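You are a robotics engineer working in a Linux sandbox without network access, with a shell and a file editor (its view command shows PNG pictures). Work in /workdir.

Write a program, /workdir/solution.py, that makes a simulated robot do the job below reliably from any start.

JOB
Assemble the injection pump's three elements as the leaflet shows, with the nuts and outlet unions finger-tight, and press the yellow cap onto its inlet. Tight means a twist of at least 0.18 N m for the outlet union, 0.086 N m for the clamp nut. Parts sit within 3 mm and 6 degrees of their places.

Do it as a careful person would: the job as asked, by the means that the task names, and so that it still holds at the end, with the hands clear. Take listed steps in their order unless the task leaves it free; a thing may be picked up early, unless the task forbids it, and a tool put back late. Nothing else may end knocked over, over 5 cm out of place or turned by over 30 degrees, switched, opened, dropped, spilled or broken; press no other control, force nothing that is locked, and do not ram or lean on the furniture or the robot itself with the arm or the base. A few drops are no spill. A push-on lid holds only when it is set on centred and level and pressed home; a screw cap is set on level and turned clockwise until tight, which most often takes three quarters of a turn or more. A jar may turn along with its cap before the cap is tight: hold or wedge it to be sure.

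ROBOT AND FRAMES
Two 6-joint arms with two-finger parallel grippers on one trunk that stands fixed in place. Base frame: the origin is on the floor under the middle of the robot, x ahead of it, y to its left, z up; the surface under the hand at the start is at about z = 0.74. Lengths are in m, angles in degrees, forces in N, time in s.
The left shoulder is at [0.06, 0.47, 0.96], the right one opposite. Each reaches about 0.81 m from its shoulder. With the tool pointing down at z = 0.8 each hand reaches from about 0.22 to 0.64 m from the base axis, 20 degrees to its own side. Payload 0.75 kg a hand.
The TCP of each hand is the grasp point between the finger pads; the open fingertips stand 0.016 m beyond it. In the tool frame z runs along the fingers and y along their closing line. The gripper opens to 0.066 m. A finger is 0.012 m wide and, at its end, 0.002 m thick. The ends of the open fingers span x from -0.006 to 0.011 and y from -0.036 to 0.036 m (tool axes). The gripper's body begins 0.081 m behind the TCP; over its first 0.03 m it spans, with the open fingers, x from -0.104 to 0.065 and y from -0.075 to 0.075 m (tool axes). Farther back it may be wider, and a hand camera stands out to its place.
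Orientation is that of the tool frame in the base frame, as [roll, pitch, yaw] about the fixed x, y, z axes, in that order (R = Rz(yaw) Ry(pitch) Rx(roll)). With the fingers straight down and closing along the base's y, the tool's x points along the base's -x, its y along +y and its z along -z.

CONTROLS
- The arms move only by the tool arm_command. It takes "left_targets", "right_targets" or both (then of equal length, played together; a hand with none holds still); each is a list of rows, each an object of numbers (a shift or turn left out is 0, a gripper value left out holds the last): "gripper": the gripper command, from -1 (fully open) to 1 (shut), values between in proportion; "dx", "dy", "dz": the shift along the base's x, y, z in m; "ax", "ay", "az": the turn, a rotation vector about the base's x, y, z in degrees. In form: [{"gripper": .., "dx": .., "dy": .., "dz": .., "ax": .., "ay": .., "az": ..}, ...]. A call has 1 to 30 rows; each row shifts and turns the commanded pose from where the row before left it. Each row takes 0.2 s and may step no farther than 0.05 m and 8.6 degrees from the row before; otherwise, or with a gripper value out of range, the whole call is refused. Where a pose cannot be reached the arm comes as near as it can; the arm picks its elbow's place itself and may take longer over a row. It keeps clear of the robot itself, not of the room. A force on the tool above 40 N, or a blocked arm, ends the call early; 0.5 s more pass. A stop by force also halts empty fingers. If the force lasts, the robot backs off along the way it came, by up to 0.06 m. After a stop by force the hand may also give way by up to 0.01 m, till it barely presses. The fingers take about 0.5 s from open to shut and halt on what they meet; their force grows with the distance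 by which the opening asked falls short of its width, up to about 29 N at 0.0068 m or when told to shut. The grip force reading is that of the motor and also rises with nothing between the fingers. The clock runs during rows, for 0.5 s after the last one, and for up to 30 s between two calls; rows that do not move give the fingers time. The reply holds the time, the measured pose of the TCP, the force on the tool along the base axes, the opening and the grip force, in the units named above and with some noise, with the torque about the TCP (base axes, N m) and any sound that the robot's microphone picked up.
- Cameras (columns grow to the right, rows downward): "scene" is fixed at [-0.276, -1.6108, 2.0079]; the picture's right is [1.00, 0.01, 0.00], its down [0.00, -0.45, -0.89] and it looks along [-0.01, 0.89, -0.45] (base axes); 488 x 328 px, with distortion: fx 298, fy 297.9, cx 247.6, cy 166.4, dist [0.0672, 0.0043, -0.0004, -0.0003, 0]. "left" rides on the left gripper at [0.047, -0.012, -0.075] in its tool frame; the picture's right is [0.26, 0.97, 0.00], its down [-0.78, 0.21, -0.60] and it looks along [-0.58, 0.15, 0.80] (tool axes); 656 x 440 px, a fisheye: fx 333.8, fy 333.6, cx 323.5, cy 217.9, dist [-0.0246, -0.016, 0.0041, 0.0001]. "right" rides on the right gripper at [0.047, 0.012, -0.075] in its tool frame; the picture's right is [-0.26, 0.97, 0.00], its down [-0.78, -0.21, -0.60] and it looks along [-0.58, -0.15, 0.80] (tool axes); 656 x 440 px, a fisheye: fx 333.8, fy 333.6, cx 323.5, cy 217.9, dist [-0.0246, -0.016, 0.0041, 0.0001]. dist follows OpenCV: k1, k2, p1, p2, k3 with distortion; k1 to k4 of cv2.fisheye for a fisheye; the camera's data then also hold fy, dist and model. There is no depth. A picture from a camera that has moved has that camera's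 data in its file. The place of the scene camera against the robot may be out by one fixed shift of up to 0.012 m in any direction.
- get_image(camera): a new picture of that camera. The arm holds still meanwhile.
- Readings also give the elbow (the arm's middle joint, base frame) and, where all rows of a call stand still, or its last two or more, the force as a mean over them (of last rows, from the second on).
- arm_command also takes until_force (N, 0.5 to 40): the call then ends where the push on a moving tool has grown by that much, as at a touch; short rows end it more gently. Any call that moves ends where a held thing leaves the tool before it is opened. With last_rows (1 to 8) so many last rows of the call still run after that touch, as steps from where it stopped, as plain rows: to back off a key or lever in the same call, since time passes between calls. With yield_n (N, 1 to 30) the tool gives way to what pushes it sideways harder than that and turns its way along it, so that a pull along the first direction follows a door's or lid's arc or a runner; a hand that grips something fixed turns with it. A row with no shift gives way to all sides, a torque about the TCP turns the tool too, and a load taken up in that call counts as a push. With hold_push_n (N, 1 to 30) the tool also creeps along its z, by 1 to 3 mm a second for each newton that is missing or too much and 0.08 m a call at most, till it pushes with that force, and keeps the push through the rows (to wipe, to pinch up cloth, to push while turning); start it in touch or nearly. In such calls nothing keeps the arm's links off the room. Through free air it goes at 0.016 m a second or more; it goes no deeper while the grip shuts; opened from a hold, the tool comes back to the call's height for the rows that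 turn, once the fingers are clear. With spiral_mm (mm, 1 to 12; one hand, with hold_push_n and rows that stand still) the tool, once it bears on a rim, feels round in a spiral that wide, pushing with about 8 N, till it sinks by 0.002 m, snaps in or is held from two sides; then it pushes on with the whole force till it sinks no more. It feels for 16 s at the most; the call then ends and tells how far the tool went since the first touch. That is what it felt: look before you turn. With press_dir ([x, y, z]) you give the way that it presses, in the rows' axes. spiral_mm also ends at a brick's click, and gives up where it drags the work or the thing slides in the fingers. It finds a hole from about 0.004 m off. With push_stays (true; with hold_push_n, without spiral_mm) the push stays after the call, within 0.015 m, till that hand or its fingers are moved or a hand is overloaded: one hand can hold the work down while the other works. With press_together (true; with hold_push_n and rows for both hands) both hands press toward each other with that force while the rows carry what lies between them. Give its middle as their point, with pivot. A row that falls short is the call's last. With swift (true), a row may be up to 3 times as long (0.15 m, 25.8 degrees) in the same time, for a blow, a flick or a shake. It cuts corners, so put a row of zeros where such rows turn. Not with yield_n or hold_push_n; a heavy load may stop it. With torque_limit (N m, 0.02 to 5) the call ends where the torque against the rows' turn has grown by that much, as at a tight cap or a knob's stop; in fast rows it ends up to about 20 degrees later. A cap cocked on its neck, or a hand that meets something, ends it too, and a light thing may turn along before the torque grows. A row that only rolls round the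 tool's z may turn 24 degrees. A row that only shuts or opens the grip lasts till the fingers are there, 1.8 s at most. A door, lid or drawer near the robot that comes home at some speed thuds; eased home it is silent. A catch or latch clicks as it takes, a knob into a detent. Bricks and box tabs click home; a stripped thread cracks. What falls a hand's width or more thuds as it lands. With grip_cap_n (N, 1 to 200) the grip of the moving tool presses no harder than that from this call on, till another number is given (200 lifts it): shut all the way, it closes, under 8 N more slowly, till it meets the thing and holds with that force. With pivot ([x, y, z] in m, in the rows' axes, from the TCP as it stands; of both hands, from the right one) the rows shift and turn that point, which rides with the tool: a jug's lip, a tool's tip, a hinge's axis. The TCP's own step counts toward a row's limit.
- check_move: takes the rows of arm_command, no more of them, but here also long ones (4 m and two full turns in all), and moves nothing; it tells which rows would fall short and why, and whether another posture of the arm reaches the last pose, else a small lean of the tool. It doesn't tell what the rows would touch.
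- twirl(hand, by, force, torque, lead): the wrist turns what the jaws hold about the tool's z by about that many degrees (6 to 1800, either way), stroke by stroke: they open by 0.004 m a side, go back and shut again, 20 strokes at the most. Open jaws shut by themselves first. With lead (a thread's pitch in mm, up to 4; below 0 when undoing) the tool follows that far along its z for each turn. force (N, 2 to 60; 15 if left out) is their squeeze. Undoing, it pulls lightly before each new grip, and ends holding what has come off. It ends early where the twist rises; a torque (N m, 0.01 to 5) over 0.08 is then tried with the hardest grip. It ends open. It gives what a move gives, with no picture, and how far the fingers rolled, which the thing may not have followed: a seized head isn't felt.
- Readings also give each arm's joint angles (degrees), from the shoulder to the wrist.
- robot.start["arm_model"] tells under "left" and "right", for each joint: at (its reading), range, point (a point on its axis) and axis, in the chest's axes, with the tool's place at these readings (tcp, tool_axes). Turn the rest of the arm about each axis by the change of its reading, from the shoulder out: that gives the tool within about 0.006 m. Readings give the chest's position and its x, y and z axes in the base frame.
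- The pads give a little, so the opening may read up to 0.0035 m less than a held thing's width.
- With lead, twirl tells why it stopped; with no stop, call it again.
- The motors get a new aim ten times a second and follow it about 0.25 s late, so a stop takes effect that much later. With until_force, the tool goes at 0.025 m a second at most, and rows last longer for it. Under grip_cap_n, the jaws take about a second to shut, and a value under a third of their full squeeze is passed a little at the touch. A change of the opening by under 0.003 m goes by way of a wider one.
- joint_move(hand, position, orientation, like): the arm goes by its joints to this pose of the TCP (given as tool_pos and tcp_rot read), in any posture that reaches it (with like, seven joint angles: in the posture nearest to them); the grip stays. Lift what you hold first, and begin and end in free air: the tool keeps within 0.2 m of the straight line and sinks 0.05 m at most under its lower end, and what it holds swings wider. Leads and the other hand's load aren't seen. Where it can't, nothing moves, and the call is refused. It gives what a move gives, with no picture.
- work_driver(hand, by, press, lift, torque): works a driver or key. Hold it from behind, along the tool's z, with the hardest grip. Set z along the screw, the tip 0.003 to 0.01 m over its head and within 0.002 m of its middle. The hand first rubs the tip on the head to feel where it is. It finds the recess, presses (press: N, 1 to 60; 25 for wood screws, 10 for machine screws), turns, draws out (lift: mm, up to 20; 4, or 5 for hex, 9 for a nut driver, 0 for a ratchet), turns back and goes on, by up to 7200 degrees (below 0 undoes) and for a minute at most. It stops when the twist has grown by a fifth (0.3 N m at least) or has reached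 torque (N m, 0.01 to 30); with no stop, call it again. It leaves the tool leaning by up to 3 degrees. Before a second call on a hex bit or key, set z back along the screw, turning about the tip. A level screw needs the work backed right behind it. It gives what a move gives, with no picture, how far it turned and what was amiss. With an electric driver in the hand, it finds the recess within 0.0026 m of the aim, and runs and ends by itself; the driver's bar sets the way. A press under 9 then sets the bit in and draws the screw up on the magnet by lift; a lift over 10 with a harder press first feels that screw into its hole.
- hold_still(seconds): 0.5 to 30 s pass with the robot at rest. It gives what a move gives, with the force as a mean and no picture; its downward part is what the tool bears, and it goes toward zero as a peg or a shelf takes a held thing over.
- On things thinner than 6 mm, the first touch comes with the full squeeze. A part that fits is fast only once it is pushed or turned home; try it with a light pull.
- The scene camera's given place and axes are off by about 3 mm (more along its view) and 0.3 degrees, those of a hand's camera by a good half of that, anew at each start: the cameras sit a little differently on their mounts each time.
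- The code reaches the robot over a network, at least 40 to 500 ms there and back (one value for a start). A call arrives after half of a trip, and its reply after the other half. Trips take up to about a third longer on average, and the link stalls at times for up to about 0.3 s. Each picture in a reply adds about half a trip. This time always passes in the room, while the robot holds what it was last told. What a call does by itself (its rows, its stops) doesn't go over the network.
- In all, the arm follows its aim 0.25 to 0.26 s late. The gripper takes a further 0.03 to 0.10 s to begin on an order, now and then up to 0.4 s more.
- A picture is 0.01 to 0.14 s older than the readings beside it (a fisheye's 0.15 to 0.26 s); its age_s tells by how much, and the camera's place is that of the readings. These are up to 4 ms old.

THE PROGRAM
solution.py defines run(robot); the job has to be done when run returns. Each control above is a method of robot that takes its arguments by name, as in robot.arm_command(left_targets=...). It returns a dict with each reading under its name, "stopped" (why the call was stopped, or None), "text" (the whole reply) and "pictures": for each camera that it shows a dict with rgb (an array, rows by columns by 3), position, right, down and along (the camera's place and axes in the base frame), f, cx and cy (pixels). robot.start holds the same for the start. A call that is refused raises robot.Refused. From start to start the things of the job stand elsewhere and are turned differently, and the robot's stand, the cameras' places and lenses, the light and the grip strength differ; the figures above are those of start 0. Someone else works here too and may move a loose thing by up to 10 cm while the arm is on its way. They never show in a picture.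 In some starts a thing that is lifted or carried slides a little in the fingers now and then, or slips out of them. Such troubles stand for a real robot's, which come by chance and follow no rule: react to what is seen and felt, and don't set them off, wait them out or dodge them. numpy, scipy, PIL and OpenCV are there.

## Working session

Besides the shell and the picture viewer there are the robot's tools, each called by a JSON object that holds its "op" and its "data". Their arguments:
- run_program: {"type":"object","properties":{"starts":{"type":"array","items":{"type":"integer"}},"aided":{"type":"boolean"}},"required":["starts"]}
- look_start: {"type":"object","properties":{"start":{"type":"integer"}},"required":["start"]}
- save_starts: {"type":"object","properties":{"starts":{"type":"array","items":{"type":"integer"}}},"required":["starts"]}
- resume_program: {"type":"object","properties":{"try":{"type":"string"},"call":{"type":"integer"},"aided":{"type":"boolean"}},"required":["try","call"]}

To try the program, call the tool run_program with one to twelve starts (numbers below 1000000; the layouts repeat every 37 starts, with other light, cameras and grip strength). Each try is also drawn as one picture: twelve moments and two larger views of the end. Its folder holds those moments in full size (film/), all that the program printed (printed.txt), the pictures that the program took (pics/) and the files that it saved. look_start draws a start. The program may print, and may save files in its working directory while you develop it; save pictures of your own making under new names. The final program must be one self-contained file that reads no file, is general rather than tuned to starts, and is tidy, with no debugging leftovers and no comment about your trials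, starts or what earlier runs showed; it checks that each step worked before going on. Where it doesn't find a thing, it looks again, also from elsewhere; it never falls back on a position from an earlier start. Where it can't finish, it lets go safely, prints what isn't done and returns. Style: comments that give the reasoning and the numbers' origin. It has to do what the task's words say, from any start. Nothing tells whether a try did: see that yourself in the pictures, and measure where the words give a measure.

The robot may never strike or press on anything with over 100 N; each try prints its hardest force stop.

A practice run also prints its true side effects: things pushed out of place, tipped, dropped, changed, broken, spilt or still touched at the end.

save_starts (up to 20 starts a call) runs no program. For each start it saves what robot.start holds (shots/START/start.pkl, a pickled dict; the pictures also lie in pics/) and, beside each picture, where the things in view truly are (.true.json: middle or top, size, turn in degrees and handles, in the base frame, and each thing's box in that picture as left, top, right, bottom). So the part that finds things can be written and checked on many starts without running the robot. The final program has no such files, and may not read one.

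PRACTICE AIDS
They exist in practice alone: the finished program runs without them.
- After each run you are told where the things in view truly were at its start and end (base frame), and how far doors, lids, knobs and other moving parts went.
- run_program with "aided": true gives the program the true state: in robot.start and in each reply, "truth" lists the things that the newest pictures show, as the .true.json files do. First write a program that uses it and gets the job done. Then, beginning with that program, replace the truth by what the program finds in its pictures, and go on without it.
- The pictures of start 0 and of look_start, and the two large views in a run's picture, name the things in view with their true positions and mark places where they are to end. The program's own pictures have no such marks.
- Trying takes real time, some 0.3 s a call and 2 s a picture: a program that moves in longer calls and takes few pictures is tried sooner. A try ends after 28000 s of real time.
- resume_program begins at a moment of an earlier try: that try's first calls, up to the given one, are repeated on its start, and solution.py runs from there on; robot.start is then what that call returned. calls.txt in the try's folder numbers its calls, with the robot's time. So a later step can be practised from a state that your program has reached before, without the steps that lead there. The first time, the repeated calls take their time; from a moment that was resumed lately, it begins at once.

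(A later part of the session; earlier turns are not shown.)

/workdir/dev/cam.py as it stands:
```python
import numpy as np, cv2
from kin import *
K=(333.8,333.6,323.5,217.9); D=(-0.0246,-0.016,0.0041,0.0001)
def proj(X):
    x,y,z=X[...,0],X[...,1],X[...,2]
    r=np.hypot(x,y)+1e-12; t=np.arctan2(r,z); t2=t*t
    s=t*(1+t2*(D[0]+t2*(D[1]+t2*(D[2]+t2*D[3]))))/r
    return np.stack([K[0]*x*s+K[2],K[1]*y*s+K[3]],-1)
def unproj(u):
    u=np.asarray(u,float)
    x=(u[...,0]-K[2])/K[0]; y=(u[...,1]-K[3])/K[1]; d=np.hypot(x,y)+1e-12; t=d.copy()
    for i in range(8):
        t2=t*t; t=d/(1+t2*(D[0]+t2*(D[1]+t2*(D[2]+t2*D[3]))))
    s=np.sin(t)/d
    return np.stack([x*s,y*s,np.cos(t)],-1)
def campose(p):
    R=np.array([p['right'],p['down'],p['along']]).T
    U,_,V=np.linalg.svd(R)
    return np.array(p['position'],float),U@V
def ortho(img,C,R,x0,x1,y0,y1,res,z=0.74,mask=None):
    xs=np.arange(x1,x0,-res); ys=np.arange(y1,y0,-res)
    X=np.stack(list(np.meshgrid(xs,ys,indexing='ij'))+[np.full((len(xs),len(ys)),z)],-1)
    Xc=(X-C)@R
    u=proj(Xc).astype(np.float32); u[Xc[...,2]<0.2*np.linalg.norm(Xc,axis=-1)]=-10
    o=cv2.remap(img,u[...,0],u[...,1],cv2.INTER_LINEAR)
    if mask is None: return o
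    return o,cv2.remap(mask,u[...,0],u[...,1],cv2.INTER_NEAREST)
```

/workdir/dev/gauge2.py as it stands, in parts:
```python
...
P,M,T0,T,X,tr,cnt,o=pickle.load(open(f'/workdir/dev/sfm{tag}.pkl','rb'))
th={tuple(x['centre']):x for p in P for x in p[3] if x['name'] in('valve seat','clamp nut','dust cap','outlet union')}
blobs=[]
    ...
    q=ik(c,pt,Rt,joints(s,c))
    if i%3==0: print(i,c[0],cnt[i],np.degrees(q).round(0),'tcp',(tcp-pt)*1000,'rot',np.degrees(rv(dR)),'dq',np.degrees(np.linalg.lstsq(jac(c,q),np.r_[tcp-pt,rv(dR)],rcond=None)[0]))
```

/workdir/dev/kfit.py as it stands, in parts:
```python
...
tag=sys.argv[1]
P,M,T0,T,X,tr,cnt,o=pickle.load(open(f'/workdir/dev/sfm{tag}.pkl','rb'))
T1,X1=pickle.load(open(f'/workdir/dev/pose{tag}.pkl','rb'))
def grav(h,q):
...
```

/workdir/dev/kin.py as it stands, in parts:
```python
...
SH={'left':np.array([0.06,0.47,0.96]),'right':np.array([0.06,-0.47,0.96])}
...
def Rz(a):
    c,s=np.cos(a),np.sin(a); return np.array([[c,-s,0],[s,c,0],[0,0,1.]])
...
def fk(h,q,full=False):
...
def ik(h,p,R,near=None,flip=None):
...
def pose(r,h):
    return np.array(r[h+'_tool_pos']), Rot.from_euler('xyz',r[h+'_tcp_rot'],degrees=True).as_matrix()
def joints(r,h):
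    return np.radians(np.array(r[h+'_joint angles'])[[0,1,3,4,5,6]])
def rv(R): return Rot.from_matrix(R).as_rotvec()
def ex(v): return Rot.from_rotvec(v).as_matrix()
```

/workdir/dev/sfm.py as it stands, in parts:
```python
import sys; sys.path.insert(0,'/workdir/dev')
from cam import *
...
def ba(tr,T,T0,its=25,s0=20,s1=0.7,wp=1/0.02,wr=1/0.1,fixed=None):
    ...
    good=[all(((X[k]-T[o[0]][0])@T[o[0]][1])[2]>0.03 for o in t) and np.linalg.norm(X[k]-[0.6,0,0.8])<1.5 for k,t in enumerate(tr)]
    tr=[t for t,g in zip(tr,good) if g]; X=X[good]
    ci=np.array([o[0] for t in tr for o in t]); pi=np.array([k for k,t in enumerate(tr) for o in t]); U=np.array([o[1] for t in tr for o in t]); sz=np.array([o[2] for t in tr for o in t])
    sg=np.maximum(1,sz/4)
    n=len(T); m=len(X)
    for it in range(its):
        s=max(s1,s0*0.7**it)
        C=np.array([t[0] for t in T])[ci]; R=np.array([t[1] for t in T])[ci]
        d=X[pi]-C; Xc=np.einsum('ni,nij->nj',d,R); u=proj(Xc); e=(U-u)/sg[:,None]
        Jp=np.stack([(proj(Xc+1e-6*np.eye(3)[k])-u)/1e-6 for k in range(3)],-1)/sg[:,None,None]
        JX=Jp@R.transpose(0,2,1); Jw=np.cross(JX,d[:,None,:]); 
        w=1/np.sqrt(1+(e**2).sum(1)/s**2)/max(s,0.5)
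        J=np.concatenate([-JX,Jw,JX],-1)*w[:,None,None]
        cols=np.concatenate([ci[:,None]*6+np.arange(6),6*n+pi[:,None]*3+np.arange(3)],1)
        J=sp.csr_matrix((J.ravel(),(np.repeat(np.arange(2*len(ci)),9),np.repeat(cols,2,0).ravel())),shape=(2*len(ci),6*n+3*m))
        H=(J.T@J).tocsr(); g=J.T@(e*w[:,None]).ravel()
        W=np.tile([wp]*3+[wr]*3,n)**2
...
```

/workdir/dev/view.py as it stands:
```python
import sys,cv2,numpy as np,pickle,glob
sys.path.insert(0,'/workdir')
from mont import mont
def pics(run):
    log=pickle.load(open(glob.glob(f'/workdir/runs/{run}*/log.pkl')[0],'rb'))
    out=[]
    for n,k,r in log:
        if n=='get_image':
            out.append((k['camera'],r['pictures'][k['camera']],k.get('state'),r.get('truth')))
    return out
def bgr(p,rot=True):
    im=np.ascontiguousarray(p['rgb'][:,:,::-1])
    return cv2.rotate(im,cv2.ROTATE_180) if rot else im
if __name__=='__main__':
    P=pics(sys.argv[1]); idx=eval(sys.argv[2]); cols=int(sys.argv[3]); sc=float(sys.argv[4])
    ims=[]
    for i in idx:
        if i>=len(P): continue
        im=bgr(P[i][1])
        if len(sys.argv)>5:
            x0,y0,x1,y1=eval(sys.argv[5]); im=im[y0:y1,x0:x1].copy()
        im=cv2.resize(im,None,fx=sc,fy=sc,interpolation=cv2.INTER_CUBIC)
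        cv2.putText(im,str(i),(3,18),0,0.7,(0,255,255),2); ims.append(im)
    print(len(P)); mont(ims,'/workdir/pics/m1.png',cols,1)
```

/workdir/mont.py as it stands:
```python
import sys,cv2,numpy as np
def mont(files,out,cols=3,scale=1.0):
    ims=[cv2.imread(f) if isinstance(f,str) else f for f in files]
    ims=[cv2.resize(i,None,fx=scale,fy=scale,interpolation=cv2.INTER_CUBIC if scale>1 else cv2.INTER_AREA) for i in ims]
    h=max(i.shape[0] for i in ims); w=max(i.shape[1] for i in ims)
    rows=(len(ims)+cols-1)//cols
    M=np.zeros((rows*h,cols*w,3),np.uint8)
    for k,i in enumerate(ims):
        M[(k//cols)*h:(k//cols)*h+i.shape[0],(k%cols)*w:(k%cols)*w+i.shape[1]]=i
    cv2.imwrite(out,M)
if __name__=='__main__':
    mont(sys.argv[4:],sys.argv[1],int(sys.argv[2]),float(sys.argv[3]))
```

```bash
cd /workdir; cat dev/sfm1.log; cat > dev/pba.py <<'E'
import sys; sys.path.insert(0,'/workdir/dev')
from sfm import *
import cam
np.set_printoptions(suppress=True,precision=2,linewidth=200)
tag=sys.argv[1]
P,M,T0,T,X,tr,cnt,(ci,pi,U,en,sg)=pickle.load(open(f'/workdir/dev/sfm{tag}.pkl','rb'))
k=en<2; ci,pi,U,sg=ci[k],pi[k],U[k],sg[k]
def grav(h,q):
    p,R,ax,pt=fk(h,q,True)
    com=[(pt[1]+pt[2])/2,(pt[2]+pt[3])/2,pt[3]+0.07*R[:,2]-0.01*R[:,0]]; m=[0.8,0.7,1.0]; first=[1,2,5]
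    return np.array([sum(m[k]*np.cross(com[k]-pt[j],[0,0,-9.81])@ax[j] for k in range(3) if first[k]>=j) for j in range(6)])
D=[]
for i,(c,p,s,t) in enumerate(P):
    pt,Rt=pose(s,c); q=ik(c,pt,Rt,joints(s,c)); 
    D.append((c,q,pt,Rt,grav(c,q)))
def model(x):
    out=[]
    for i,(h,q,pt,Rt,tau) in enumerate(D):
        a=x.reshape(2,-1)[int(h=='right')]
        p1,R1=fk(h,q+a[:6]+a[6:12]*tau+a[18:24]*np.tanh(tau/0.05))
        C=p1+R1@(Rt.T@(T0[i][0]-pt)+a[12:15]); Q=R1@ex(a[15:18])@Rt.T@T0[i][1]
        out.append((ex(a[27:30])@(C-SH[h])+SH[h]+a[24:27],ex(a[27:30])@Q))
    return out
def diff(A,B): return np.concatenate([np.r_[a[0]-b[0],rv(a[1]@b[1].T)] for a,b in zip(A,B)])
n=len(T); m=len(X); x=np.zeros(60); di=np.zeros(5)
for mode,wp,wr in (([0,0,0,0],0.002,0.005),([0,0,0,0],0.0003,0.001),([1,0,0,0],0.0003,0.001),([1,1,0,0],0.0003,0.001),([1,1,1,0],0.0003,0.001),([1,1,1,1],0.0003,0.001)):
    sp_=np.tile([0.1]*6+[0.05*mode[0]+1e-7]*6+[0.002]*3+[0.003]*3+[1e-7]*3+[0.02*mode[1]+1e-7]*3+[0.01*mode[2]+1e-7]*6,2)
    for it in range(5):
        Tm=model(x); Jm=np.array([diff(model(x+1e-5*np.eye(60)[j]),Tm)/1e-5 if sp_[j]>1e-6 else np.zeros(6*n) for j in range(60)]).T
        C=np.array([t[0] for t in T])[ci]; R=np.array([t[1] for t in T])[ci]
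        d=X[pi]-C; Xc=np.einsum('ni,nij->nj',d,R); u=proj(Xc)
        rel=(u-K[2:4])/333; r2=(rel**2).sum(1,keepdims=True)
        Ji=np.stack([rel,rel*r2,rel*r2*r2,rel*0+[1,0],rel*0+[0,1]],-1)/sg[:,None,None]
        e=(U-u)/sg[:,None]-Ji@di
        Jp=np.stack([(proj(Xc+1e-6*np.eye(3)[k])-u)/1e-6 for k in range(3)],-1)/sg[:,None,None]
        JX=Jp@R.transpose(0,2,1); Jw=np.cross(JX,d[:,None,:]); 
        w=1/np.sqrt(1+(e**2).sum(1)/0.5**2)/0.5
        J=np.concatenate([-JX,Jw,Ji,JX],-1)*w[:,None,None]; N=6*n+65
        cols=np.concatenate([ci[:,None]*6+np.arange(6),ci[:,None]*0+6*n+60+np.arange(5),N+pi[:,None]*3+np.arange(3)],1)
        J=sp.csr_matrix((J.ravel(),(np.repeat(np.arange(2*len(ci)),14),np.repeat(cols,2,0).ravel())),shape=(2*len(ci),N+3*m))
        H=(J.T@J).tocsr(); g=J.T@(e*w[:,None]).ravel()
        W=np.tile([1/wp]*3+[1/wr]*3,n)**2; Jq=np.hstack([np.eye(6*n),-Jm,np.zeros((6*n,5))]); dev=diff(Tm,T)
        pr=np.r_[np.zeros(6*n),1/sp_**2,np.ones(5)/(5*mode[3]+1e-5)**2]
        A=H[:N,:N].toarray()+Jq.T@(W[:,None]*Jq)+np.diag(pr); ga=g[:N]+Jq.T@(W*dev)-pr*np.r_[np.zeros(6*n),x,di]
        V=np.zeros((m,3,3)); np.add.at(V,pi,(JX*w[:,None,None]).transpose(0,2,1)@(JX*w[:,None,None])); V+=np.eye(3)*400
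        Vi=sp.block_diag(list(np.linalg.inv(V))).tocsr(); Bm=H[:N,N:]
        dc=np.linalg.solve(A-(Bm@Vi@Bm.T).toarray(),ga-Bm@(Vi@g[N:])); dx=Vi@(g[N:]-Bm.T@dc)
        X+=dx.reshape(-1,3); x+=dc[6*n:6*n+60]; di+=dc[-5:]
        T=[(T[i][0]+dc[6*i:6*i+3],ex(dc[6*i+3:6*i+6])@T[i][1]) for i in range(n)]
    dev=diff(model(x),T).reshape(-1,6)*([1000]*3+[57.3]*3)
    print(mode,'cost %.0f'%np.log(1+(e**2).sum(1)/0.25).sum(),'prior %.0f'%((W*diff(model(x),T)**2).sum()),'rms',np.sqrt((dev**2).mean(0)),'intr',di)
    for a in x.reshape(2,-1): print('  off',np.degrees(a[:6]),'flex',np.degrees(a[6:12]),'cam',a[12:15]*1000,np.degrees(a[15:18]),'lash',np.degrees(a[21:24]),'base',a[24:27]*1000,np.degrees(a[27:30]))
    if mode==[1,1,1,0]: pickle.dump((T,X),open(f'/workdir/dev/pose{tag}.pkl','wb'))
E
time python3 dev/pba.py 0;  python3 dev/pba.py 1
```

```text
[0, 0, 0, 0] cost 8695 prior 100 rms [1.04 0.56 0.89 0.13 0.19 0.1 ] intr [ 0.  0. -0.  0.  0.]
  off [ 0.76  0.12 -0.55 -3.57  0.09 -0.34] flex [0. 0. 0. 0. 0. 0.] cam [ 3.27 -0.7  -2.37] [ 0.07 -0.02 -0.  ] lash [0. 0. 0.] base [0. 0. 0.] [0. 0. 0.]
  off [-0.43 -0.75  0.39  3.3  -3.25 -0.79] flex [0. 0. 0. 0. 0. 0.] cam [2.78 2.04 0.03] [-0.07  0.06 -0.01] lash [0. 0. 0.] base [0. 0. 0.] [0. 0. 0.]
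[0, 0, 0, 0] cost 9124 prior 1551 rms [0.56 0.37 0.67 0.11 0.13 0.08] intr [-0.  0.  0.  0.  0.]
  off [ 0.78 -0.03 -0.56 -3.66  0.11 -0.36] flex [0. 0. 0. 0. 0. 0.] cam [ 3.06 -0.52 -2.92] [ 0.06 -0.04  0.  ] lash [0. 0. 0.] base [0. 0. 0.] [0. 0. 0.]
  off [-0.45 -0.95  0.43  3.27 -3.23 -0.81] flex [0. 0. 0. 0. 0. 0.] cam [ 3.01  2.36 -0.67] [-0.01  0.04  0.02] lash [0. 0. 0.] base [0. 0. 0.] [0. 0. 0.]
[1, 0, 0, 0] cost 9137 prior 1444 rms [0.54 0.35 0.65 0.11 0.12 0.07] intr [0. 0. 0. 0. 0.]
  off [ 0.77  0.19 -0.59 -3.68  0.12 -0.35] flex [ 0.   -0.01 -0.01  0.22  0.06 -0.24] cam [ 3.1  -0.65 -2.68] [ 0.08 -0.12  0.  ] lash [0. 0. 0.] base [0. 0. 0.] [0. 0. 0.]
  off [-0.47 -0.32 -0.39  3.24 -3.33 -0.84] flex [ 0.   -0.07  0.23  0.01 -0.18 -1.97] cam [ 2.89  2.52 -0.65] [-0.05  0.01  0.02] lash [0. 0. 0.] base [0. 0. 0.] [0. 0. 0.]
[1, 1, 0, 0] cost 9142 prior 1434 rms [0.53 0.34 0.64 0.11 0.12 0.07] intr [-0.  0.  0.  0.  0.]
  off [ 0.77  0.2  -0.58 -3.68  0.12 -0.35] flex [ 0.   -0.01 -0.01  0.25 -0.03 -0.44] cam [ 3.09 -0.64 -2.65] [ 0.09 -0.13  0.  ] lash [-0.    0.03  0.01] base [0. 0. 0.] [0. 0. 0.]
  off [-0.47 -0.28 -0.41  3.24 -3.33 -0.83] flex [ 0.   -0.07  0.24  0.11 -0.22  0.94] cam [ 2.88  2.5  -0.66] [-0.05  0.    0.02] lash [-0.03  0.01 -0.2 ] base [0. 0. 0.] [0. 0. 0.]
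[1, 1, 1, 0] cost 9088 prior 1371 rms [0.54 0.34 0.64 0.1  0.12 0.07] intr [-0.  0.  0.  0.  0.]
  off [ 0.7  -0.5  -0.36 -3.7   0.15 -0.39] flex [ 0.    0.   -0.02 -0.   -0.02 -0.39] cam [ 3.08 -0.25 -2.94] [ 0.09 -0.1   0.  ] lash [ 0.01  0.02 -0.01] base [ 0.43 -1.39 -1.83] [ 0.08  0.31 -0.01]
  off [-0.52  0.16 -0.59  3.22 -3.36 -0.84] flex [ 0.   -0.07  0.27  0.12 -0.24  0.89] cam [ 2.85  1.94 -0.98] [-0.12  0.05  0.02] lash [-0.03  0.03 -0.26] base [-0.46  1.39  1.06] [ 0.08 -0.3  -0.01]
[1, 1, 1, 1] cost 9058 prior 1364 rms [0.53 0.35 0.64 0.1  0.12 0.07] intr [-0.28  0.4  -0.2   0.6   0.69]
  off [ 0.66 -0.49 -0.35 -3.7   0.14 -0.35] flex [ 0.    0.01 -0.01  0.    0.   -0.44] cam [ 2.75 -0.07 -2.99] [-0.01 -0.15 -0.  ] lash [ 0.02  0.02 -0.02] base [ 0.32 -1.79 -1.72] [ 0.01  0.3  -0.01]
  off [-0.51  0.21 -0.58  3.23 -3.37 -0.89] flex [ 0.   -0.07  0.27  0.14 -0.22  0.88] cam [ 2.5   1.97 -0.92] [-0.17 -0.04  0.02] lash [-0.02  0.03 -0.26] base [-0.26  1.32  1.73] [ 0.12 -0.32 -0.01]
real	0m46.829s
user	0m46.342s
sys	0m0.462s
Traceback (most recent call last):
  File "/workdir/dev/pba.py", line 6, in <module>
    P,M,T0,T,X,tr,cnt,(ci,pi,U,en,sg)=pickle.load(open(f'/workdir/dev/sfm{tag}.pkl','rb'))
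                                                  ~~~~^^^^^^^^^^^^^^^^^^^^^^^^^^^^^^^^^^^
FileNotFoundError: [Errno 2] No such file or directory: '/workdir/dev/sfm1.pkl'
```

```bash
cd /workdir; cat dev/sfm1.log; cat > dev/kres.py <<'E'
import sys; sys.path.insert(0,'/workdir/dev')
exec(open('/workdir/dev/pba.py').read().split('for mode,wp,wr')[0])
T,X=pickle.load(open(f'/workdir/dev/pose{tag}.pkl','rb'))
for h in SIDE:
    idx=[i for i in range(n) if D[i][0]==h and cnt[i]>100]
    base=[];Y=[];F={}
    Wt=np.array([1/0.0005]*3+[1/0.001]*3)
    rows=[]
    for i in idx:
        c,q,pt,Rt,tau=D[i]; s=P[i][2]
        p,R,ax,pp=fk(h,q,True); C=T0[i][0]
        J=np.vstack([np.cross(ax,C-pp).T,ax.T])
        w=np.r_[s[h+'_wrist_force'],s[h+'_torque']]; tq=jac(h,q).T@w
        rows.append((i,q,J,Rt,tau,tq))
    x=np.zeros(60); o=30*int(h=='right')
    for it in range(3):
        Tm=model(x); Jm=np.array([diff(model(x+1e-5*np.eye(60)[j]),Tm)/1e-5 for j in o+np.r_[0:6,12:18]]).T.reshape(n,6,-1)[idx]*Wt[:,None]
        y=diff(T,Tm).reshape(n,6)[idx]*Wt
        dx=np.linalg.lstsq(np.vstack([Jm.reshape(-1,12),np.eye(12)*([1]*6+[300]*6)]),np.r_[y.ravel(),np.zeros(12)],rcond=None)[0]; x[o+np.r_[0:6,12:18]]+=dx
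    A=Jm.reshape(-1,12); y=y.ravel(); print(h,'chi2',(y**2).sum(),len(y))
    cand={}
    for j in range(6):
        col=lambda f:np.concatenate([r[2][:,j]*Wt*f(r) for r in rows])[:,None]
        cand[f'lin{j}']=col(lambda r:r[1][j]); cand[f'tau{j}']=col(lambda r:r[4][j]); cand[f'tq{j}']=col(lambda r:r[5][j]); cand[f'sgn{j}']=col(lambda r:np.sign(r[5][j]))
        for k in (1,2,3,4): cand[f'sin{k}_{j}']=np.hstack([col(lambda r:np.sin(k*r[1][j])),col(lambda r:np.cos(k*r[1][j]))])
    for step in range(6):
        def fit(B):
            c=np.linalg.lstsq(B,y,rcond=1e-5)[0]; return ((y-B@c)**2).sum(),c
        sc=sorted((fit(np.hstack([A,v]))[0],k) for k,v in cand.items()); k=sc[0][1]
        A=np.hstack([A,cand[k]]); print([(int(a),b) for a,b in sc[:4]],np.degrees(fit(A)[1][-cand[k].shape[1]:]))
E
python3 dev/kres.py 0
```

```text
left chi2 171.37562820788904 228
[(152, 'sin4_0'), (152, 'sin1_0'), (152, 'sin3_0'), (152, 'sin2_0')] [0.03 0.03]
[(143, 'sin1_0'), (144, 'sin4_4'), (144, 'sin4_1'), (144, 'sin3_1')] [-3.8  -4.67]
[(135, 'sin4_4'), (136, 'sin4_1'), (136, 'sin3_1'), (136, 'sin2_1')] [-0.01  0.04]
[(128, 'sin2_2'), (128, 'sin3_1'), (128, 'sin1_2'), (128, 'sin4_1')] [-0.04 -0.01]
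[(122, 'tau3'), (125, 'sin1_3'), (126, 'sin2_3'), (126, 'sin4_3')] [0.19]
[(119, 'sin1_4'), (120, 'sin2_4'), (120, 'lin4'), (120, 'sin1_3')] [-0.06 -0.09]
right chi2 1075.2089894108965 198
[(971, 'sgn4'), (997, 'sin1_4'), (1007, 'sin4_4'), (1008, 'sin3_4')] [0.1]
[(937, 'tau2'), (945, 'sin1_0'), (946, 'sin1_4'), (946, 'tq3')] [0.09]
[(900, 'sin1_1'), (901, 'sin4_1'), (902, 'sin3_1'), (902, 'sin2_1')] [-0.85 -0.5 ]
[(871, 'tq3'), (878, 'tq4'), (878, 'sgn3'), (878, 'sin1_4')] [-0.22]
[(848, 'tq4'), (848, 'sin1_4'), (848, 'sin3_3'), (854, 'lin3')] [-0.05]
[(829, 'sin3_3'), (832, 'sin1_0'), (832, 'lin3'), (833, 'sin1_3')] [0.02 0.1 ]
```

```bash
cd /workdir; sed -i "s#^th={tuple#T,X=pickle.load(open(f'/workdir/dev/pose{tag}.pkl','rb'))\nth={tuple#; s#if i%3==0#if 0#" dev/gauge2.py; python3 dev/gauge2.py 0; cat > dev/vv.py <<'E'
import sys; sys.path.insert(0,'/workdir/dev')
from cam import *
from mont import mont
def vview(rgb,C,R,c,w,z0,z1,ppm=8,gain=1.0,grid=True):
    """picture resampled on the upright plane through c that faces the camera; mm ticks"""
    c=np.array(c,float); d=c-C; d[2]=0; d/=np.linalg.norm(d); r=np.array([d[1],-d[0],0])
    xs=np.arange(-w/2,w/2,1/ppm); zs=np.arange(z1,z0,-1/ppm)
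    X=c+xs[None,:,None]*r/1000+zs[:,None,None]*np.array([0,0,1])/1000
    u=proj((X-C)@R).astype(np.float32)
    o=cv2.remap(np.ascontiguousarray(rgb[:,:,::-1]),u[...,0],u[...,1],cv2.INTER_CUBIC)
    o=(255*(o/255.)**(1/gain)).astype(np.uint8)
    for z in range(int(np.ceil(z0/5))*5,int(z1),5):
        y=int((z1-z)*ppm); cv2.line(o,(0,y),(8,y),(0,0,255)); cv2.putText(o,str(z),(10,y+4),0,0.35,(0,0,255))
        if grid:
            for x in range(-int(w/10)*5,int(w/2),5): cv2.circle(o,(int((x+w/2)*ppm),y),0 if x else 1,(0,0,255),-1)
    for x in range(-int(w/10)*5,int(w/2),5): cv2.putText(o,str(x),(int((x+w/2)*ppm)-6,10),0,0.35,(0,0,255))
    el=np.degrees(np.arcsin((C[2]-c[2])/np.linalg.norm(C-c)))
    cv2.putText(o,'el%.0f az%.0f d%.0f'%(el,np.degrees(np.arctan2(d[1],d[0])),1000*np.linalg.norm(C-c)),(30,o.shape[0]-5),0,0.4,(0,255,255))
    return o
def hview(rgb,C,R,c,wx,wy,ppm=8,gain=1.0,step=5,yaw=0):
    """picture resampled on the level plane through c; up = +x, left = +y"""
    xs=np.arange(wx/2,-wx/2,-1/ppm); ys=np.arange(wy/2,-wy/2,-1/ppm); Q=Rz(np.radians(yaw))
    X=np.array(c)+xs[:,None,None]*Q[:,0]/1000+ys[None,:,None]*Q[:,1]/1000
    u=proj((X-C)@R).astype(np.float32)
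    o=cv2.remap(np.ascontiguousarray(rgb[:,:,::-1]),u[...,0],u[...,1],cv2.INTER_CUBIC)
    o=(255*(o/255.)**(1/gain)).astype(np.uint8)
    for x in range(-int(wx/2/step)*step,int(wx/2),step):
        v=int((wx/2-x)*ppm); cv2.putText(o,str(x),(2,v+4),0,0.35,(0,0,255))
        for y in range(-int(wy/2/step)*step,int(wy/2),step): cv2.circle(o,(int((wy/2-y)*ppm),v),0 if x and y else 1,(0,0,255),-1)
    for y in range(-int(wy/2/step)*step,int(wy/2),step): cv2.putText(o,str(y),(int((wy/2-y)*ppm)-6,10),0,0.35,(0,0,255))
    return o
def best(P,M,T,c,el0,el1,n=1,h=0.02,ok=None):
    out=[]
    for i,p in enumerate(P):
        if ok is not None and not ok[i]: continue
        C,R=T[i]; c=np.array(c,float); d=np.linalg.norm(C-c); el=np.degrees(np.arcsin((C[2]-c[2])/d))
        Xc=(c+np.array([[0,0,0],[0,0,h],[0.01,0,h],[0,0.01,h],[0,-0.01,h]])-C)@R; u=proj(Xc).round().astype(int)
        if el0<el<el1 and (u>5).all() and (u<[650,435]).all() and M[p[0]][u[:,1],u[:,0]].all(): out.append((d,i))
    return [i for d,i in sorted(out)[:n]]
E
cat > dev/t1.py <<'E'
import sys; sys.path[:0]=['/workdir/dev','/workdir']
from vv import *
import pickle
P,M,T0,T,X,tr,cnt,o=pickle.load(open('/workdir/dev/sfm0.pkl','rb')); T,X=pickle.load(open('/workdir/dev/pose0.pkl','rb'))
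ims=[]
for c,w,z0,z1,ppm,g in [([0.453,0.29,0.74],36,-15,40,9,1),([0.495,0.295,0.74],30,0,45,11,1),([0.495,-0.239,0.74],30,0,45,11,1),([0.431,-0.354,0.74],30,-15,30,11,1),([0.569,0.458,0.74],30,-15,30,11,1),([0.575,-0.222,0.74],44,-12,68,6.2,1),([0.65,0.305,0.74],64,0,96,5.1,1.8)]:
    idx=best(P,M,T,c,10,37,1,ok=cnt>20)+best(P,M,T,c,37,62,1,ok=cnt>20); print(c,idx)
    ims+=[vview(P[i][1]['rgb'],*T[i],c,w,z0,z1,ppm,g) for i in idx]
mont(ims,'/workdir/pics/m1.png',6)
print({tuple(x['centre']):x['size'] for p in P for x in p[3] if x['name'] in('clamp nut','dust cap')})
E
python3 dev/t1.py; cat dev/sfm1.log
```

```text
40 [ -7.3  -6.3  -1.6   0.5  22.4 -10.5   0.6] 0.46325675668411986
34 [-7.1 -6.4 -2.3  2.  20.5 -9.8  0.3] 0.4224452305965173
34 [-7.2 -6.4 -2.6  2.6 13.7 -9.4  0.6] 0.3737264484641508
31 [-7.3 -6.4 -2.8  2.6  8.2 -9.1  0.8] 0.298175673675683
[0.453, 0.29, 0.74] [25, 18]
[0.495, 0.295, 0.74] [18, 16]
[0.495, -0.239, 0.74] [50, 49]
[0.431, -0.354, 0.74] [53, 52]
[0.569, 0.458, 0.74] [22, 26]
[0.575, -0.222, 0.74] [49, 55]
[0.65, 0.305, 0.74] [23, 22]
{(0.546, -0.285, 0.746): [0.019, 0.019, 0.011], (0.431, -0.354, 0.746): [0.019, 0.019, 0.011], (0.569, 0.458, 0.748): [0.02, 0.02, 0.016]}
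[1164, 874, 952, 1525, 717, 986, 780, 1065, 585, 697, 565, 480, 536, 600, 591, 459, 302, 498, 956, 1247, 1170, 1633, 1871, 2064, 1965, 1660, 1773, 1647, 1907, 1177, 723, 808, 1128, 923, 861, 981, 1501, 699, 1283, 1337, 1622, 737, 1250, 1640, 1264, 1473, 1627, 1423, 1304, 1524, 1468, 1378, 1386, 1941, 1436, 1250, 1222, 1599, 1256, 1141, 1058, 779, 610, 923]
1169
med 0.26835331467848483 inl 0.8068156474419019 22419 [301 246 283 373 188 285  66 248  85 158  94  88 122 100  56  35   0  86
 295 377 287 345 522 519 476 306 552 376 391 250 151 127 233 296 296 270
 392 171 324 293 403 176 303 402 328 462 536 275 357 355 420 440 265 472
 448 361 289 423 313 230 280 136 123 228]
1605
med 0.3473027800887976 inl 0.7586206896551724 16791 [194 155 186 267 126 166  45 144  63 105  56  56  67  67  43  26   1  54
 182 286 200 256 353 365 341 199 416 304 281 192 120  86 169 237 216 184
 297 123 221 210 296 101 218 300 257 309 369 191 248 248 315 320 166 404
 299 237 198 299 204 152 183  86  81 198]
1461
med 0.2985704685027908 inl 0.8390720518313391 19139 [246 191 252 364 148 215  51 177  74 127  67  53  87  72  50  26   0  71
 203 358 262 329 472 472 436 254 559 405 329 233 124 103 212 266 250 229
 397 136 311 265 392 142 292 423 328 406 471 226 298 332 388 390 206 520
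 391 305 244 389 250 187 210  88  83 222]
```

View /workdir/pics/m1.png

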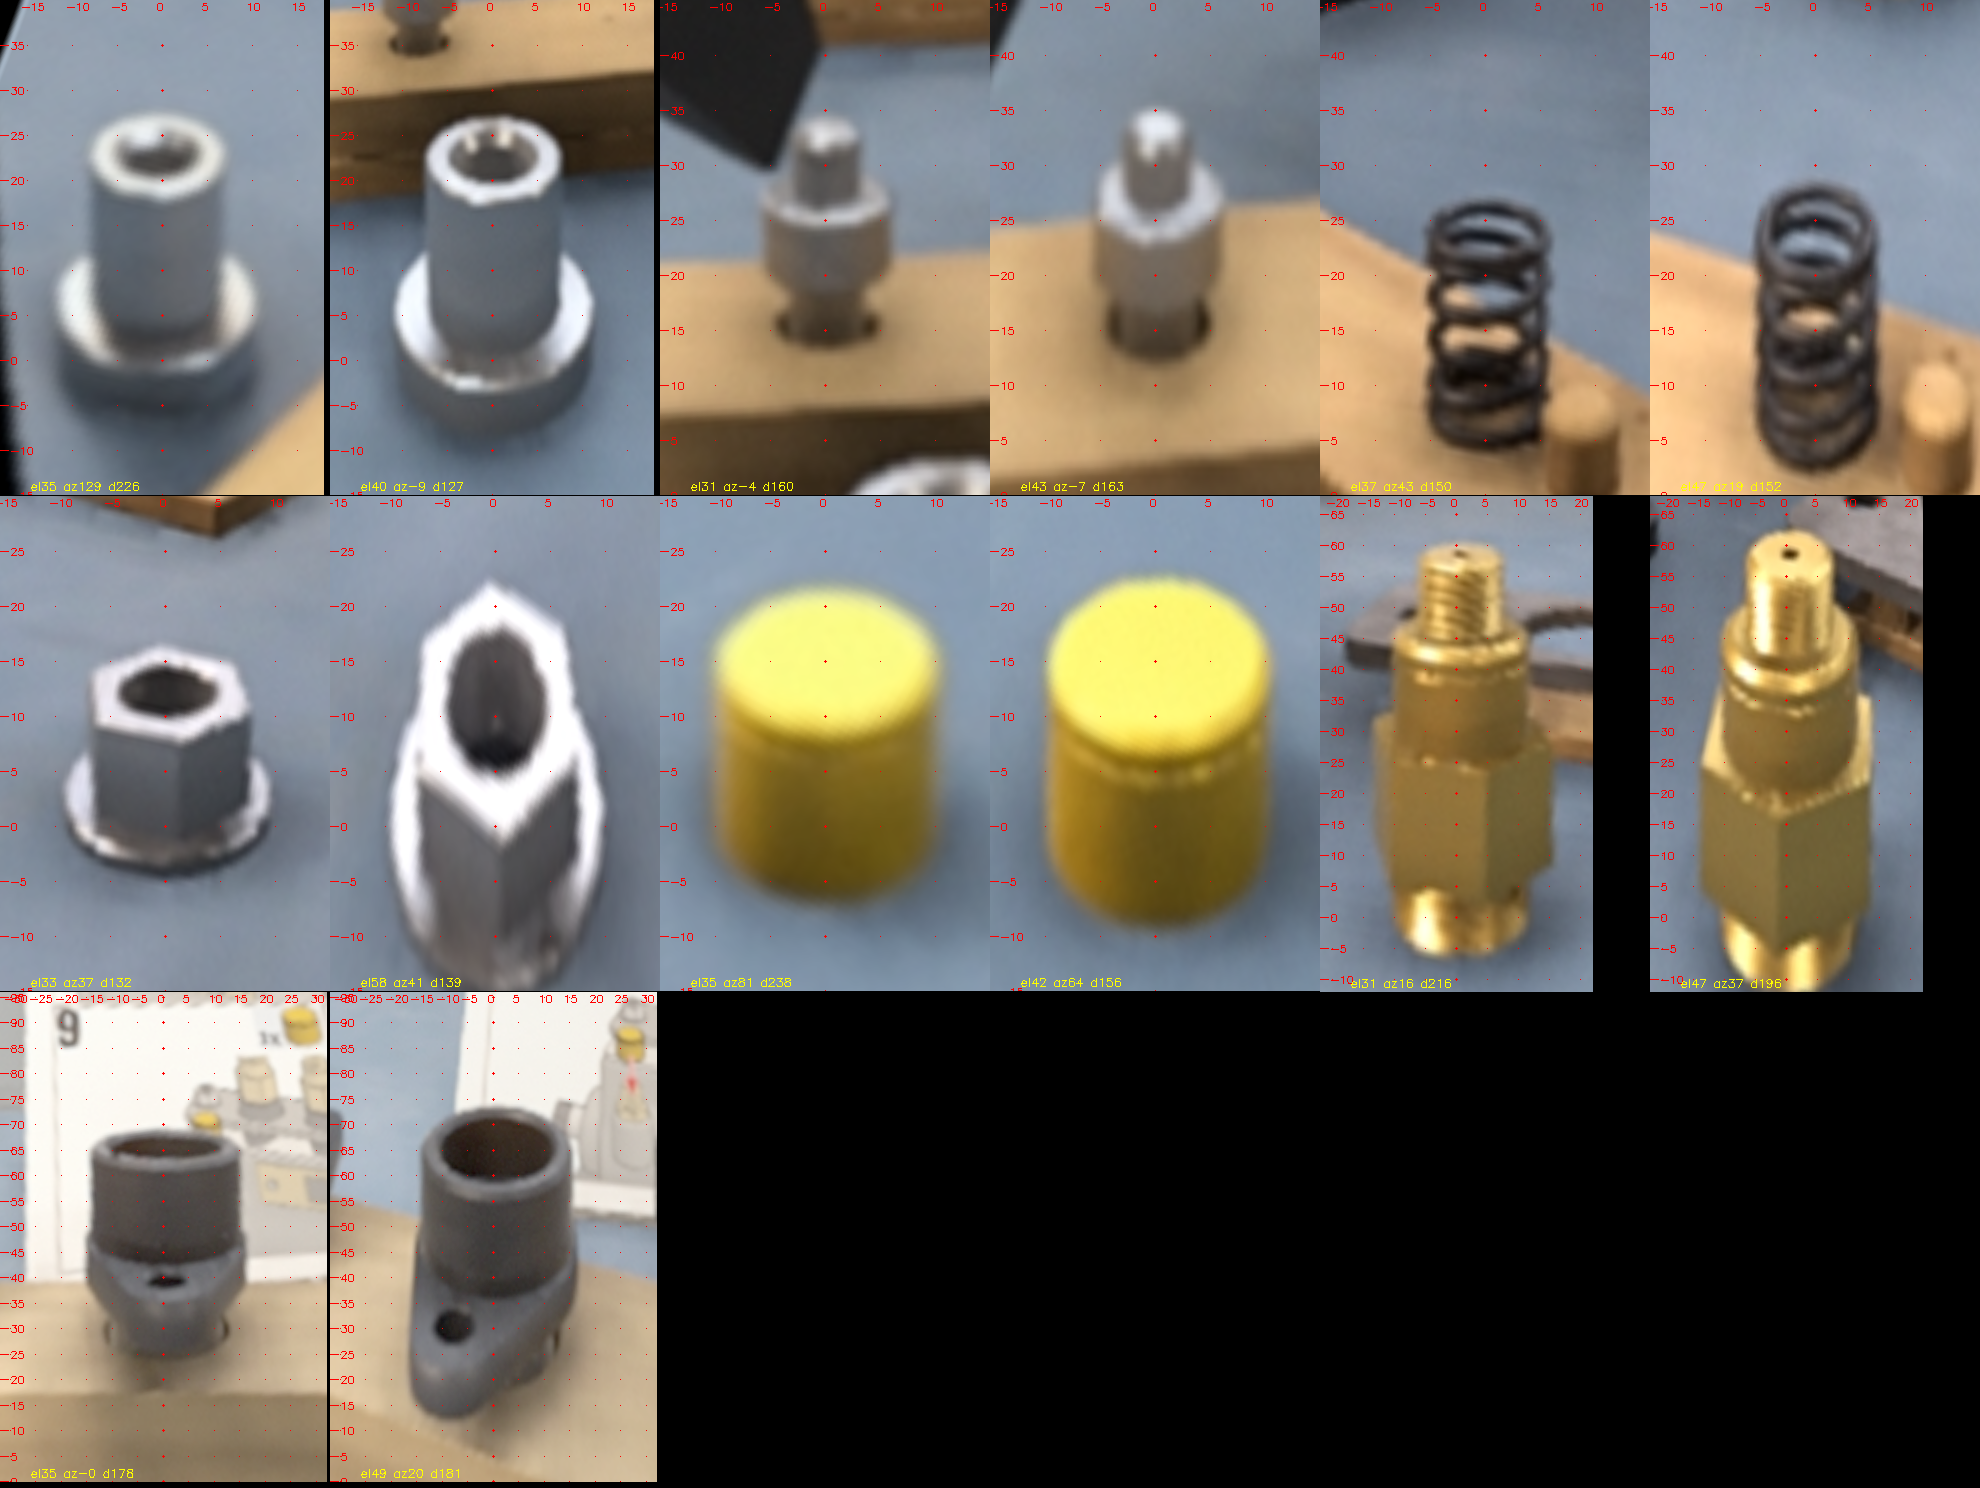

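```bash
cd /workdir; python3 dev/pba.py 1 | grep -A2 -E '^\[(0, 0, 0, 0|1, 1, 0, 0)' | cut -c1-170; cat > dev/t1.py <<'E'
import sys; sys.path[:0]=['/workdir/dev','/workdir']
from vv import *
import pickle
P,M,T0,T,X,tr,cnt,o=pickle.load(open('/workdir/dev/sfm0.pkl','rb')); T,X=pickle.load(open('/workdir/dev/pose0.pkl','rb'))
k=(np.abs(X[:,0]-0.59)<0.03)&(np.abs(X[:,1]-0.03)<0.1)&(X[:,2]>0.8)&(X[:,2]<0.9)
h,e=np.histogram(X[k,2],np.arange(0.8,0.9,0.002)); print([(round(a,3),int(b)) for a,b in zip(e,h) if b>3])
z=np.median(X[k,2][np.abs(X[k,2]-e[h.argmax()]-0.001)<0.003]); print(z)
c=[0.59,0.02,z]
idx=best(P,M,T,c,35,90,4,ok=cnt>100); print(idx)
mont([hview(P[i][1]['rgb'],*T[i],c,90,240,4,step=10) for i in idx],'/workdir/pics/m1.png',2)
E
python3 dev/t1.py
```

```text
[0, 0, 0, 0] cost 6999 prior 31 rms [0.59 0.43 0.61 0.09 0.09 0.06] intr [-0. -0. -0.  0.  0.]
  off [ 0.46 -0.45 -0.27  0.3  -1.14  1.96] flex [0. 0. 0. 0. 0. 0.] cam [-0.17  2.14 -0.35] [-0.02  0.1  -0.01] lash [0. 0. 0.] base [0. 0. 0.] [0. 0. 0.]
  off [ 0.12  0.14 -0.7  -1.98  1.82  2.95] flex [0. 0. 0. 0. 0. 0.] cam [-1.89  1.79  1.82] [ 0.03 -0.09 -0.01] lash [0. 0. 0.] base [0. 0. 0.] [0. 0. 0.]
[0, 0, 0, 0] cost 7194 prior 300 rms [0.37 0.29 0.27 0.05 0.03 0.04] intr [-0. -0. -0.  0.  0.]
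  off [ 0.49 -0.34 -0.33  0.29 -1.16  1.94] flex [0. 0. 0. 0. 0. 0.] cam [-0.58  2.56 -0.18] [-0.01  0.04 -0.01] lash [0. 0. 0.] base [0. 0. 0.] [0. 0. 0.]
  off [ 0.08  0.13 -0.67 -1.97  1.8   2.91] flex [0. 0. 0. 0. 0. 0.] cam [-1.91  1.92  2.3 ] [ 0.02 -0.14 -0.01] lash [0. 0. 0.] base [0. 0. 0.] [0. 0. 0.]
--
[1, 1, 0, 0] cost 7198 prior 262 rms [0.34 0.29 0.24 0.04 0.03 0.03] intr [-0. -0. -0.  0.  0.]
  off [ 0.46 -0.24 -0.44  0.28 -1.18  1.95] flex [ 0.   -0.01  0.03  0.13 -0.13  0.11] cam [-0.64  2.56 -0.16] [-0.    0.05 -0.01] lash [-0.03  0.02  0.13] base [0. 0. 0.
  off [ 0.08  0.28 -0.62 -1.97  1.84  2.9 ] flex [ 0.   -0.   -0.05 -0.1  -0.05  0.14] cam [-1.78  1.79  2.21] [ 0.02 -0.14 -0.01] lash [0.01 0.02 0.07] base [0. 0. 0.] [
[(np.float64(0.858), 4), (np.float64(0.86), 8), (np.float64(0.862), 19), (np.float64(0.864), 18), (np.float64(0.866), 5), (np.float64(0.868), 7), (np.float64(0.87), 5), (np.float64(0.872), 6), (np.float64(0.874), 4)]
0.8635040573012428
[66, 9, 8, 2]
```

View /workdir/pics/m1.png

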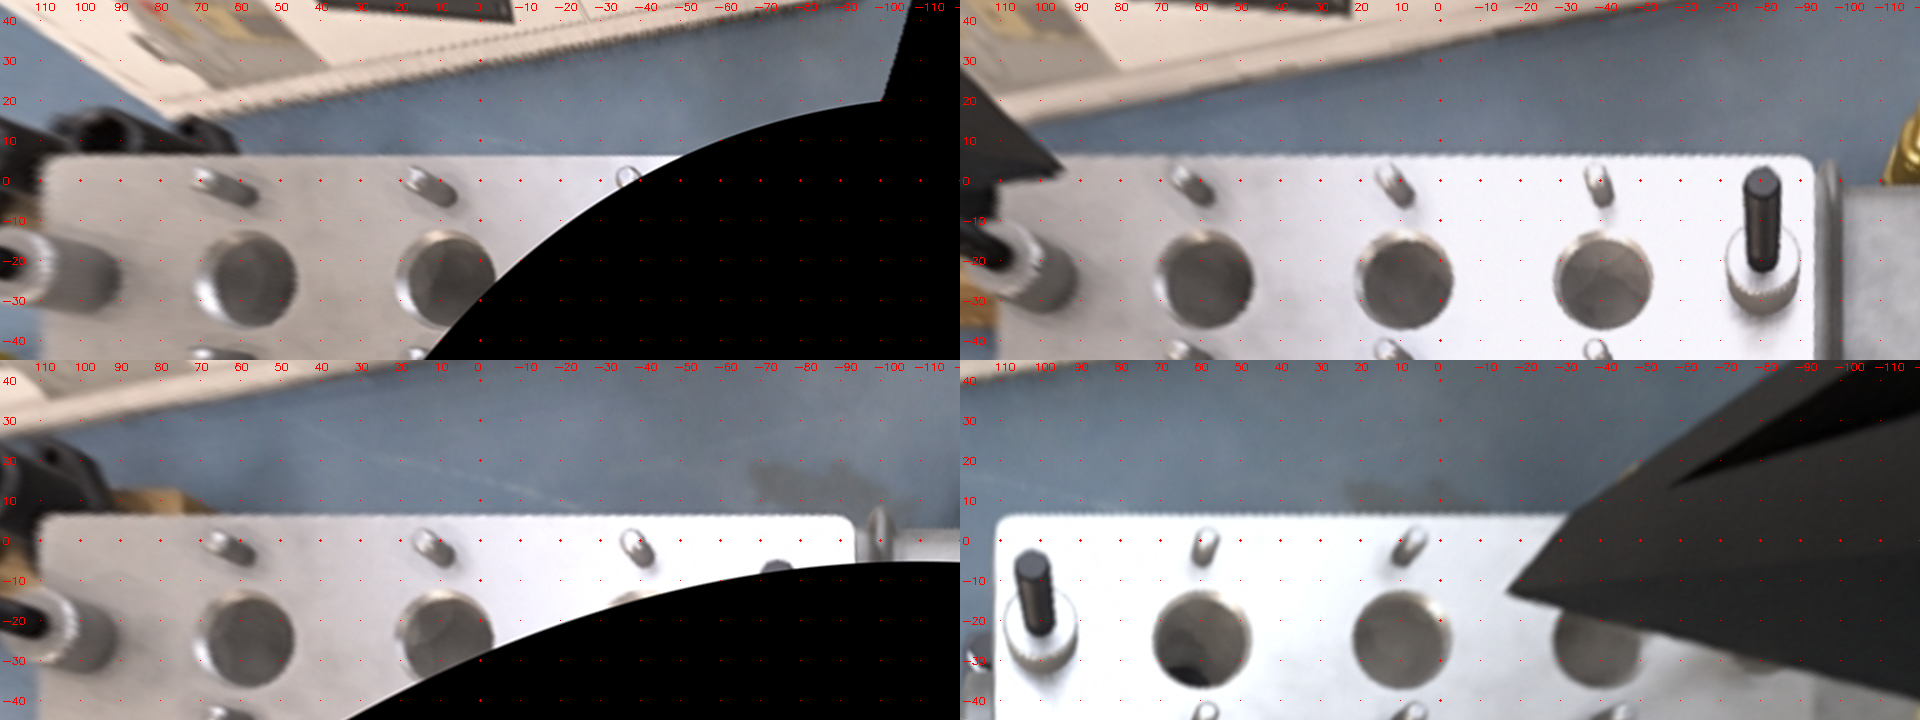

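```bash
cd /workdir; python3 dev/gauge2.py 1 | tail -1; cat > dev/t1.py <<'E'
import sys; sys.path[:0]=['/workdir/dev','/workdir']
from vv import *
import pickle
P,M,T0,T,X,tr,cnt,o=pickle.load(open('/workdir/dev/sfm1.pkl','rb')); T,X=pickle.load(open('/workdir/dev/pose1.pkl','rb'))
c=[0.565,0.03,0.864]
idx=best(P,M,T,c,35,90,2,ok=cnt>100); print(idx)
a=[hview(P[i][1]['rgb'],*T[i],c,90,240,4,step=10) for i in idx]
c=[0.65,-0.28,0.762]
idx=best(P,M,T,c,45,90,2,ok=cnt>100); print(idx)
a+=[hview(P[i][1]['rgb'],*T[i],c,90,240,4,step=10) for i in idx]
mont(a,'/workdir/pics/m2.png',2)
ims=[]
for c,w,z0,z1,ppm,g in [([0.565,0.12,0.864],36,-15,40,9,1),([0.587,0.08,0.864],20,-10,20,16,1),([0.505,0.10,0.82],50,-25,50,6.6,1.4)]:
    idx=best(P,M,T,c,5,30,1,ok=cnt>50)+best(P,M,T,c,30,62,1,ok=cnt>50); print(c,idx)
    ims+=[vview(P[i][1]['rgb'],*T[i],c,w,z0,z1,ppm,g) for i in idx]
mont(ims,'/workdir/pics/m1.png',6)
a=cv2.imread('/workdir/pics/m2.png'); b=cv2.imread('/workdir/pics/m1.png')
cv2.imwrite('/workdir/pics/m1.png',np.vstack([np.pad(a,((0,0),(0,max(0,b.shape[1]-a.shape[1])),(0,0))),np.pad(b,((0,0),(0,max(0,a.shape[1]-b.shape[1])),(0,0)))]))
E
python3 dev/t1.py
```

```text
1 [-9.9 -0.2 -0.9 -0.3  0.5  3.6 -0.1] 6.571755271098655e-06
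[20, 3]
[47, 48]
[0.565, 0.12, 0.864] [20, 21]
[0.587, 0.08, 0.864] [25, 19]
[0.505, 0.1, 0.82] [30, 27]
```

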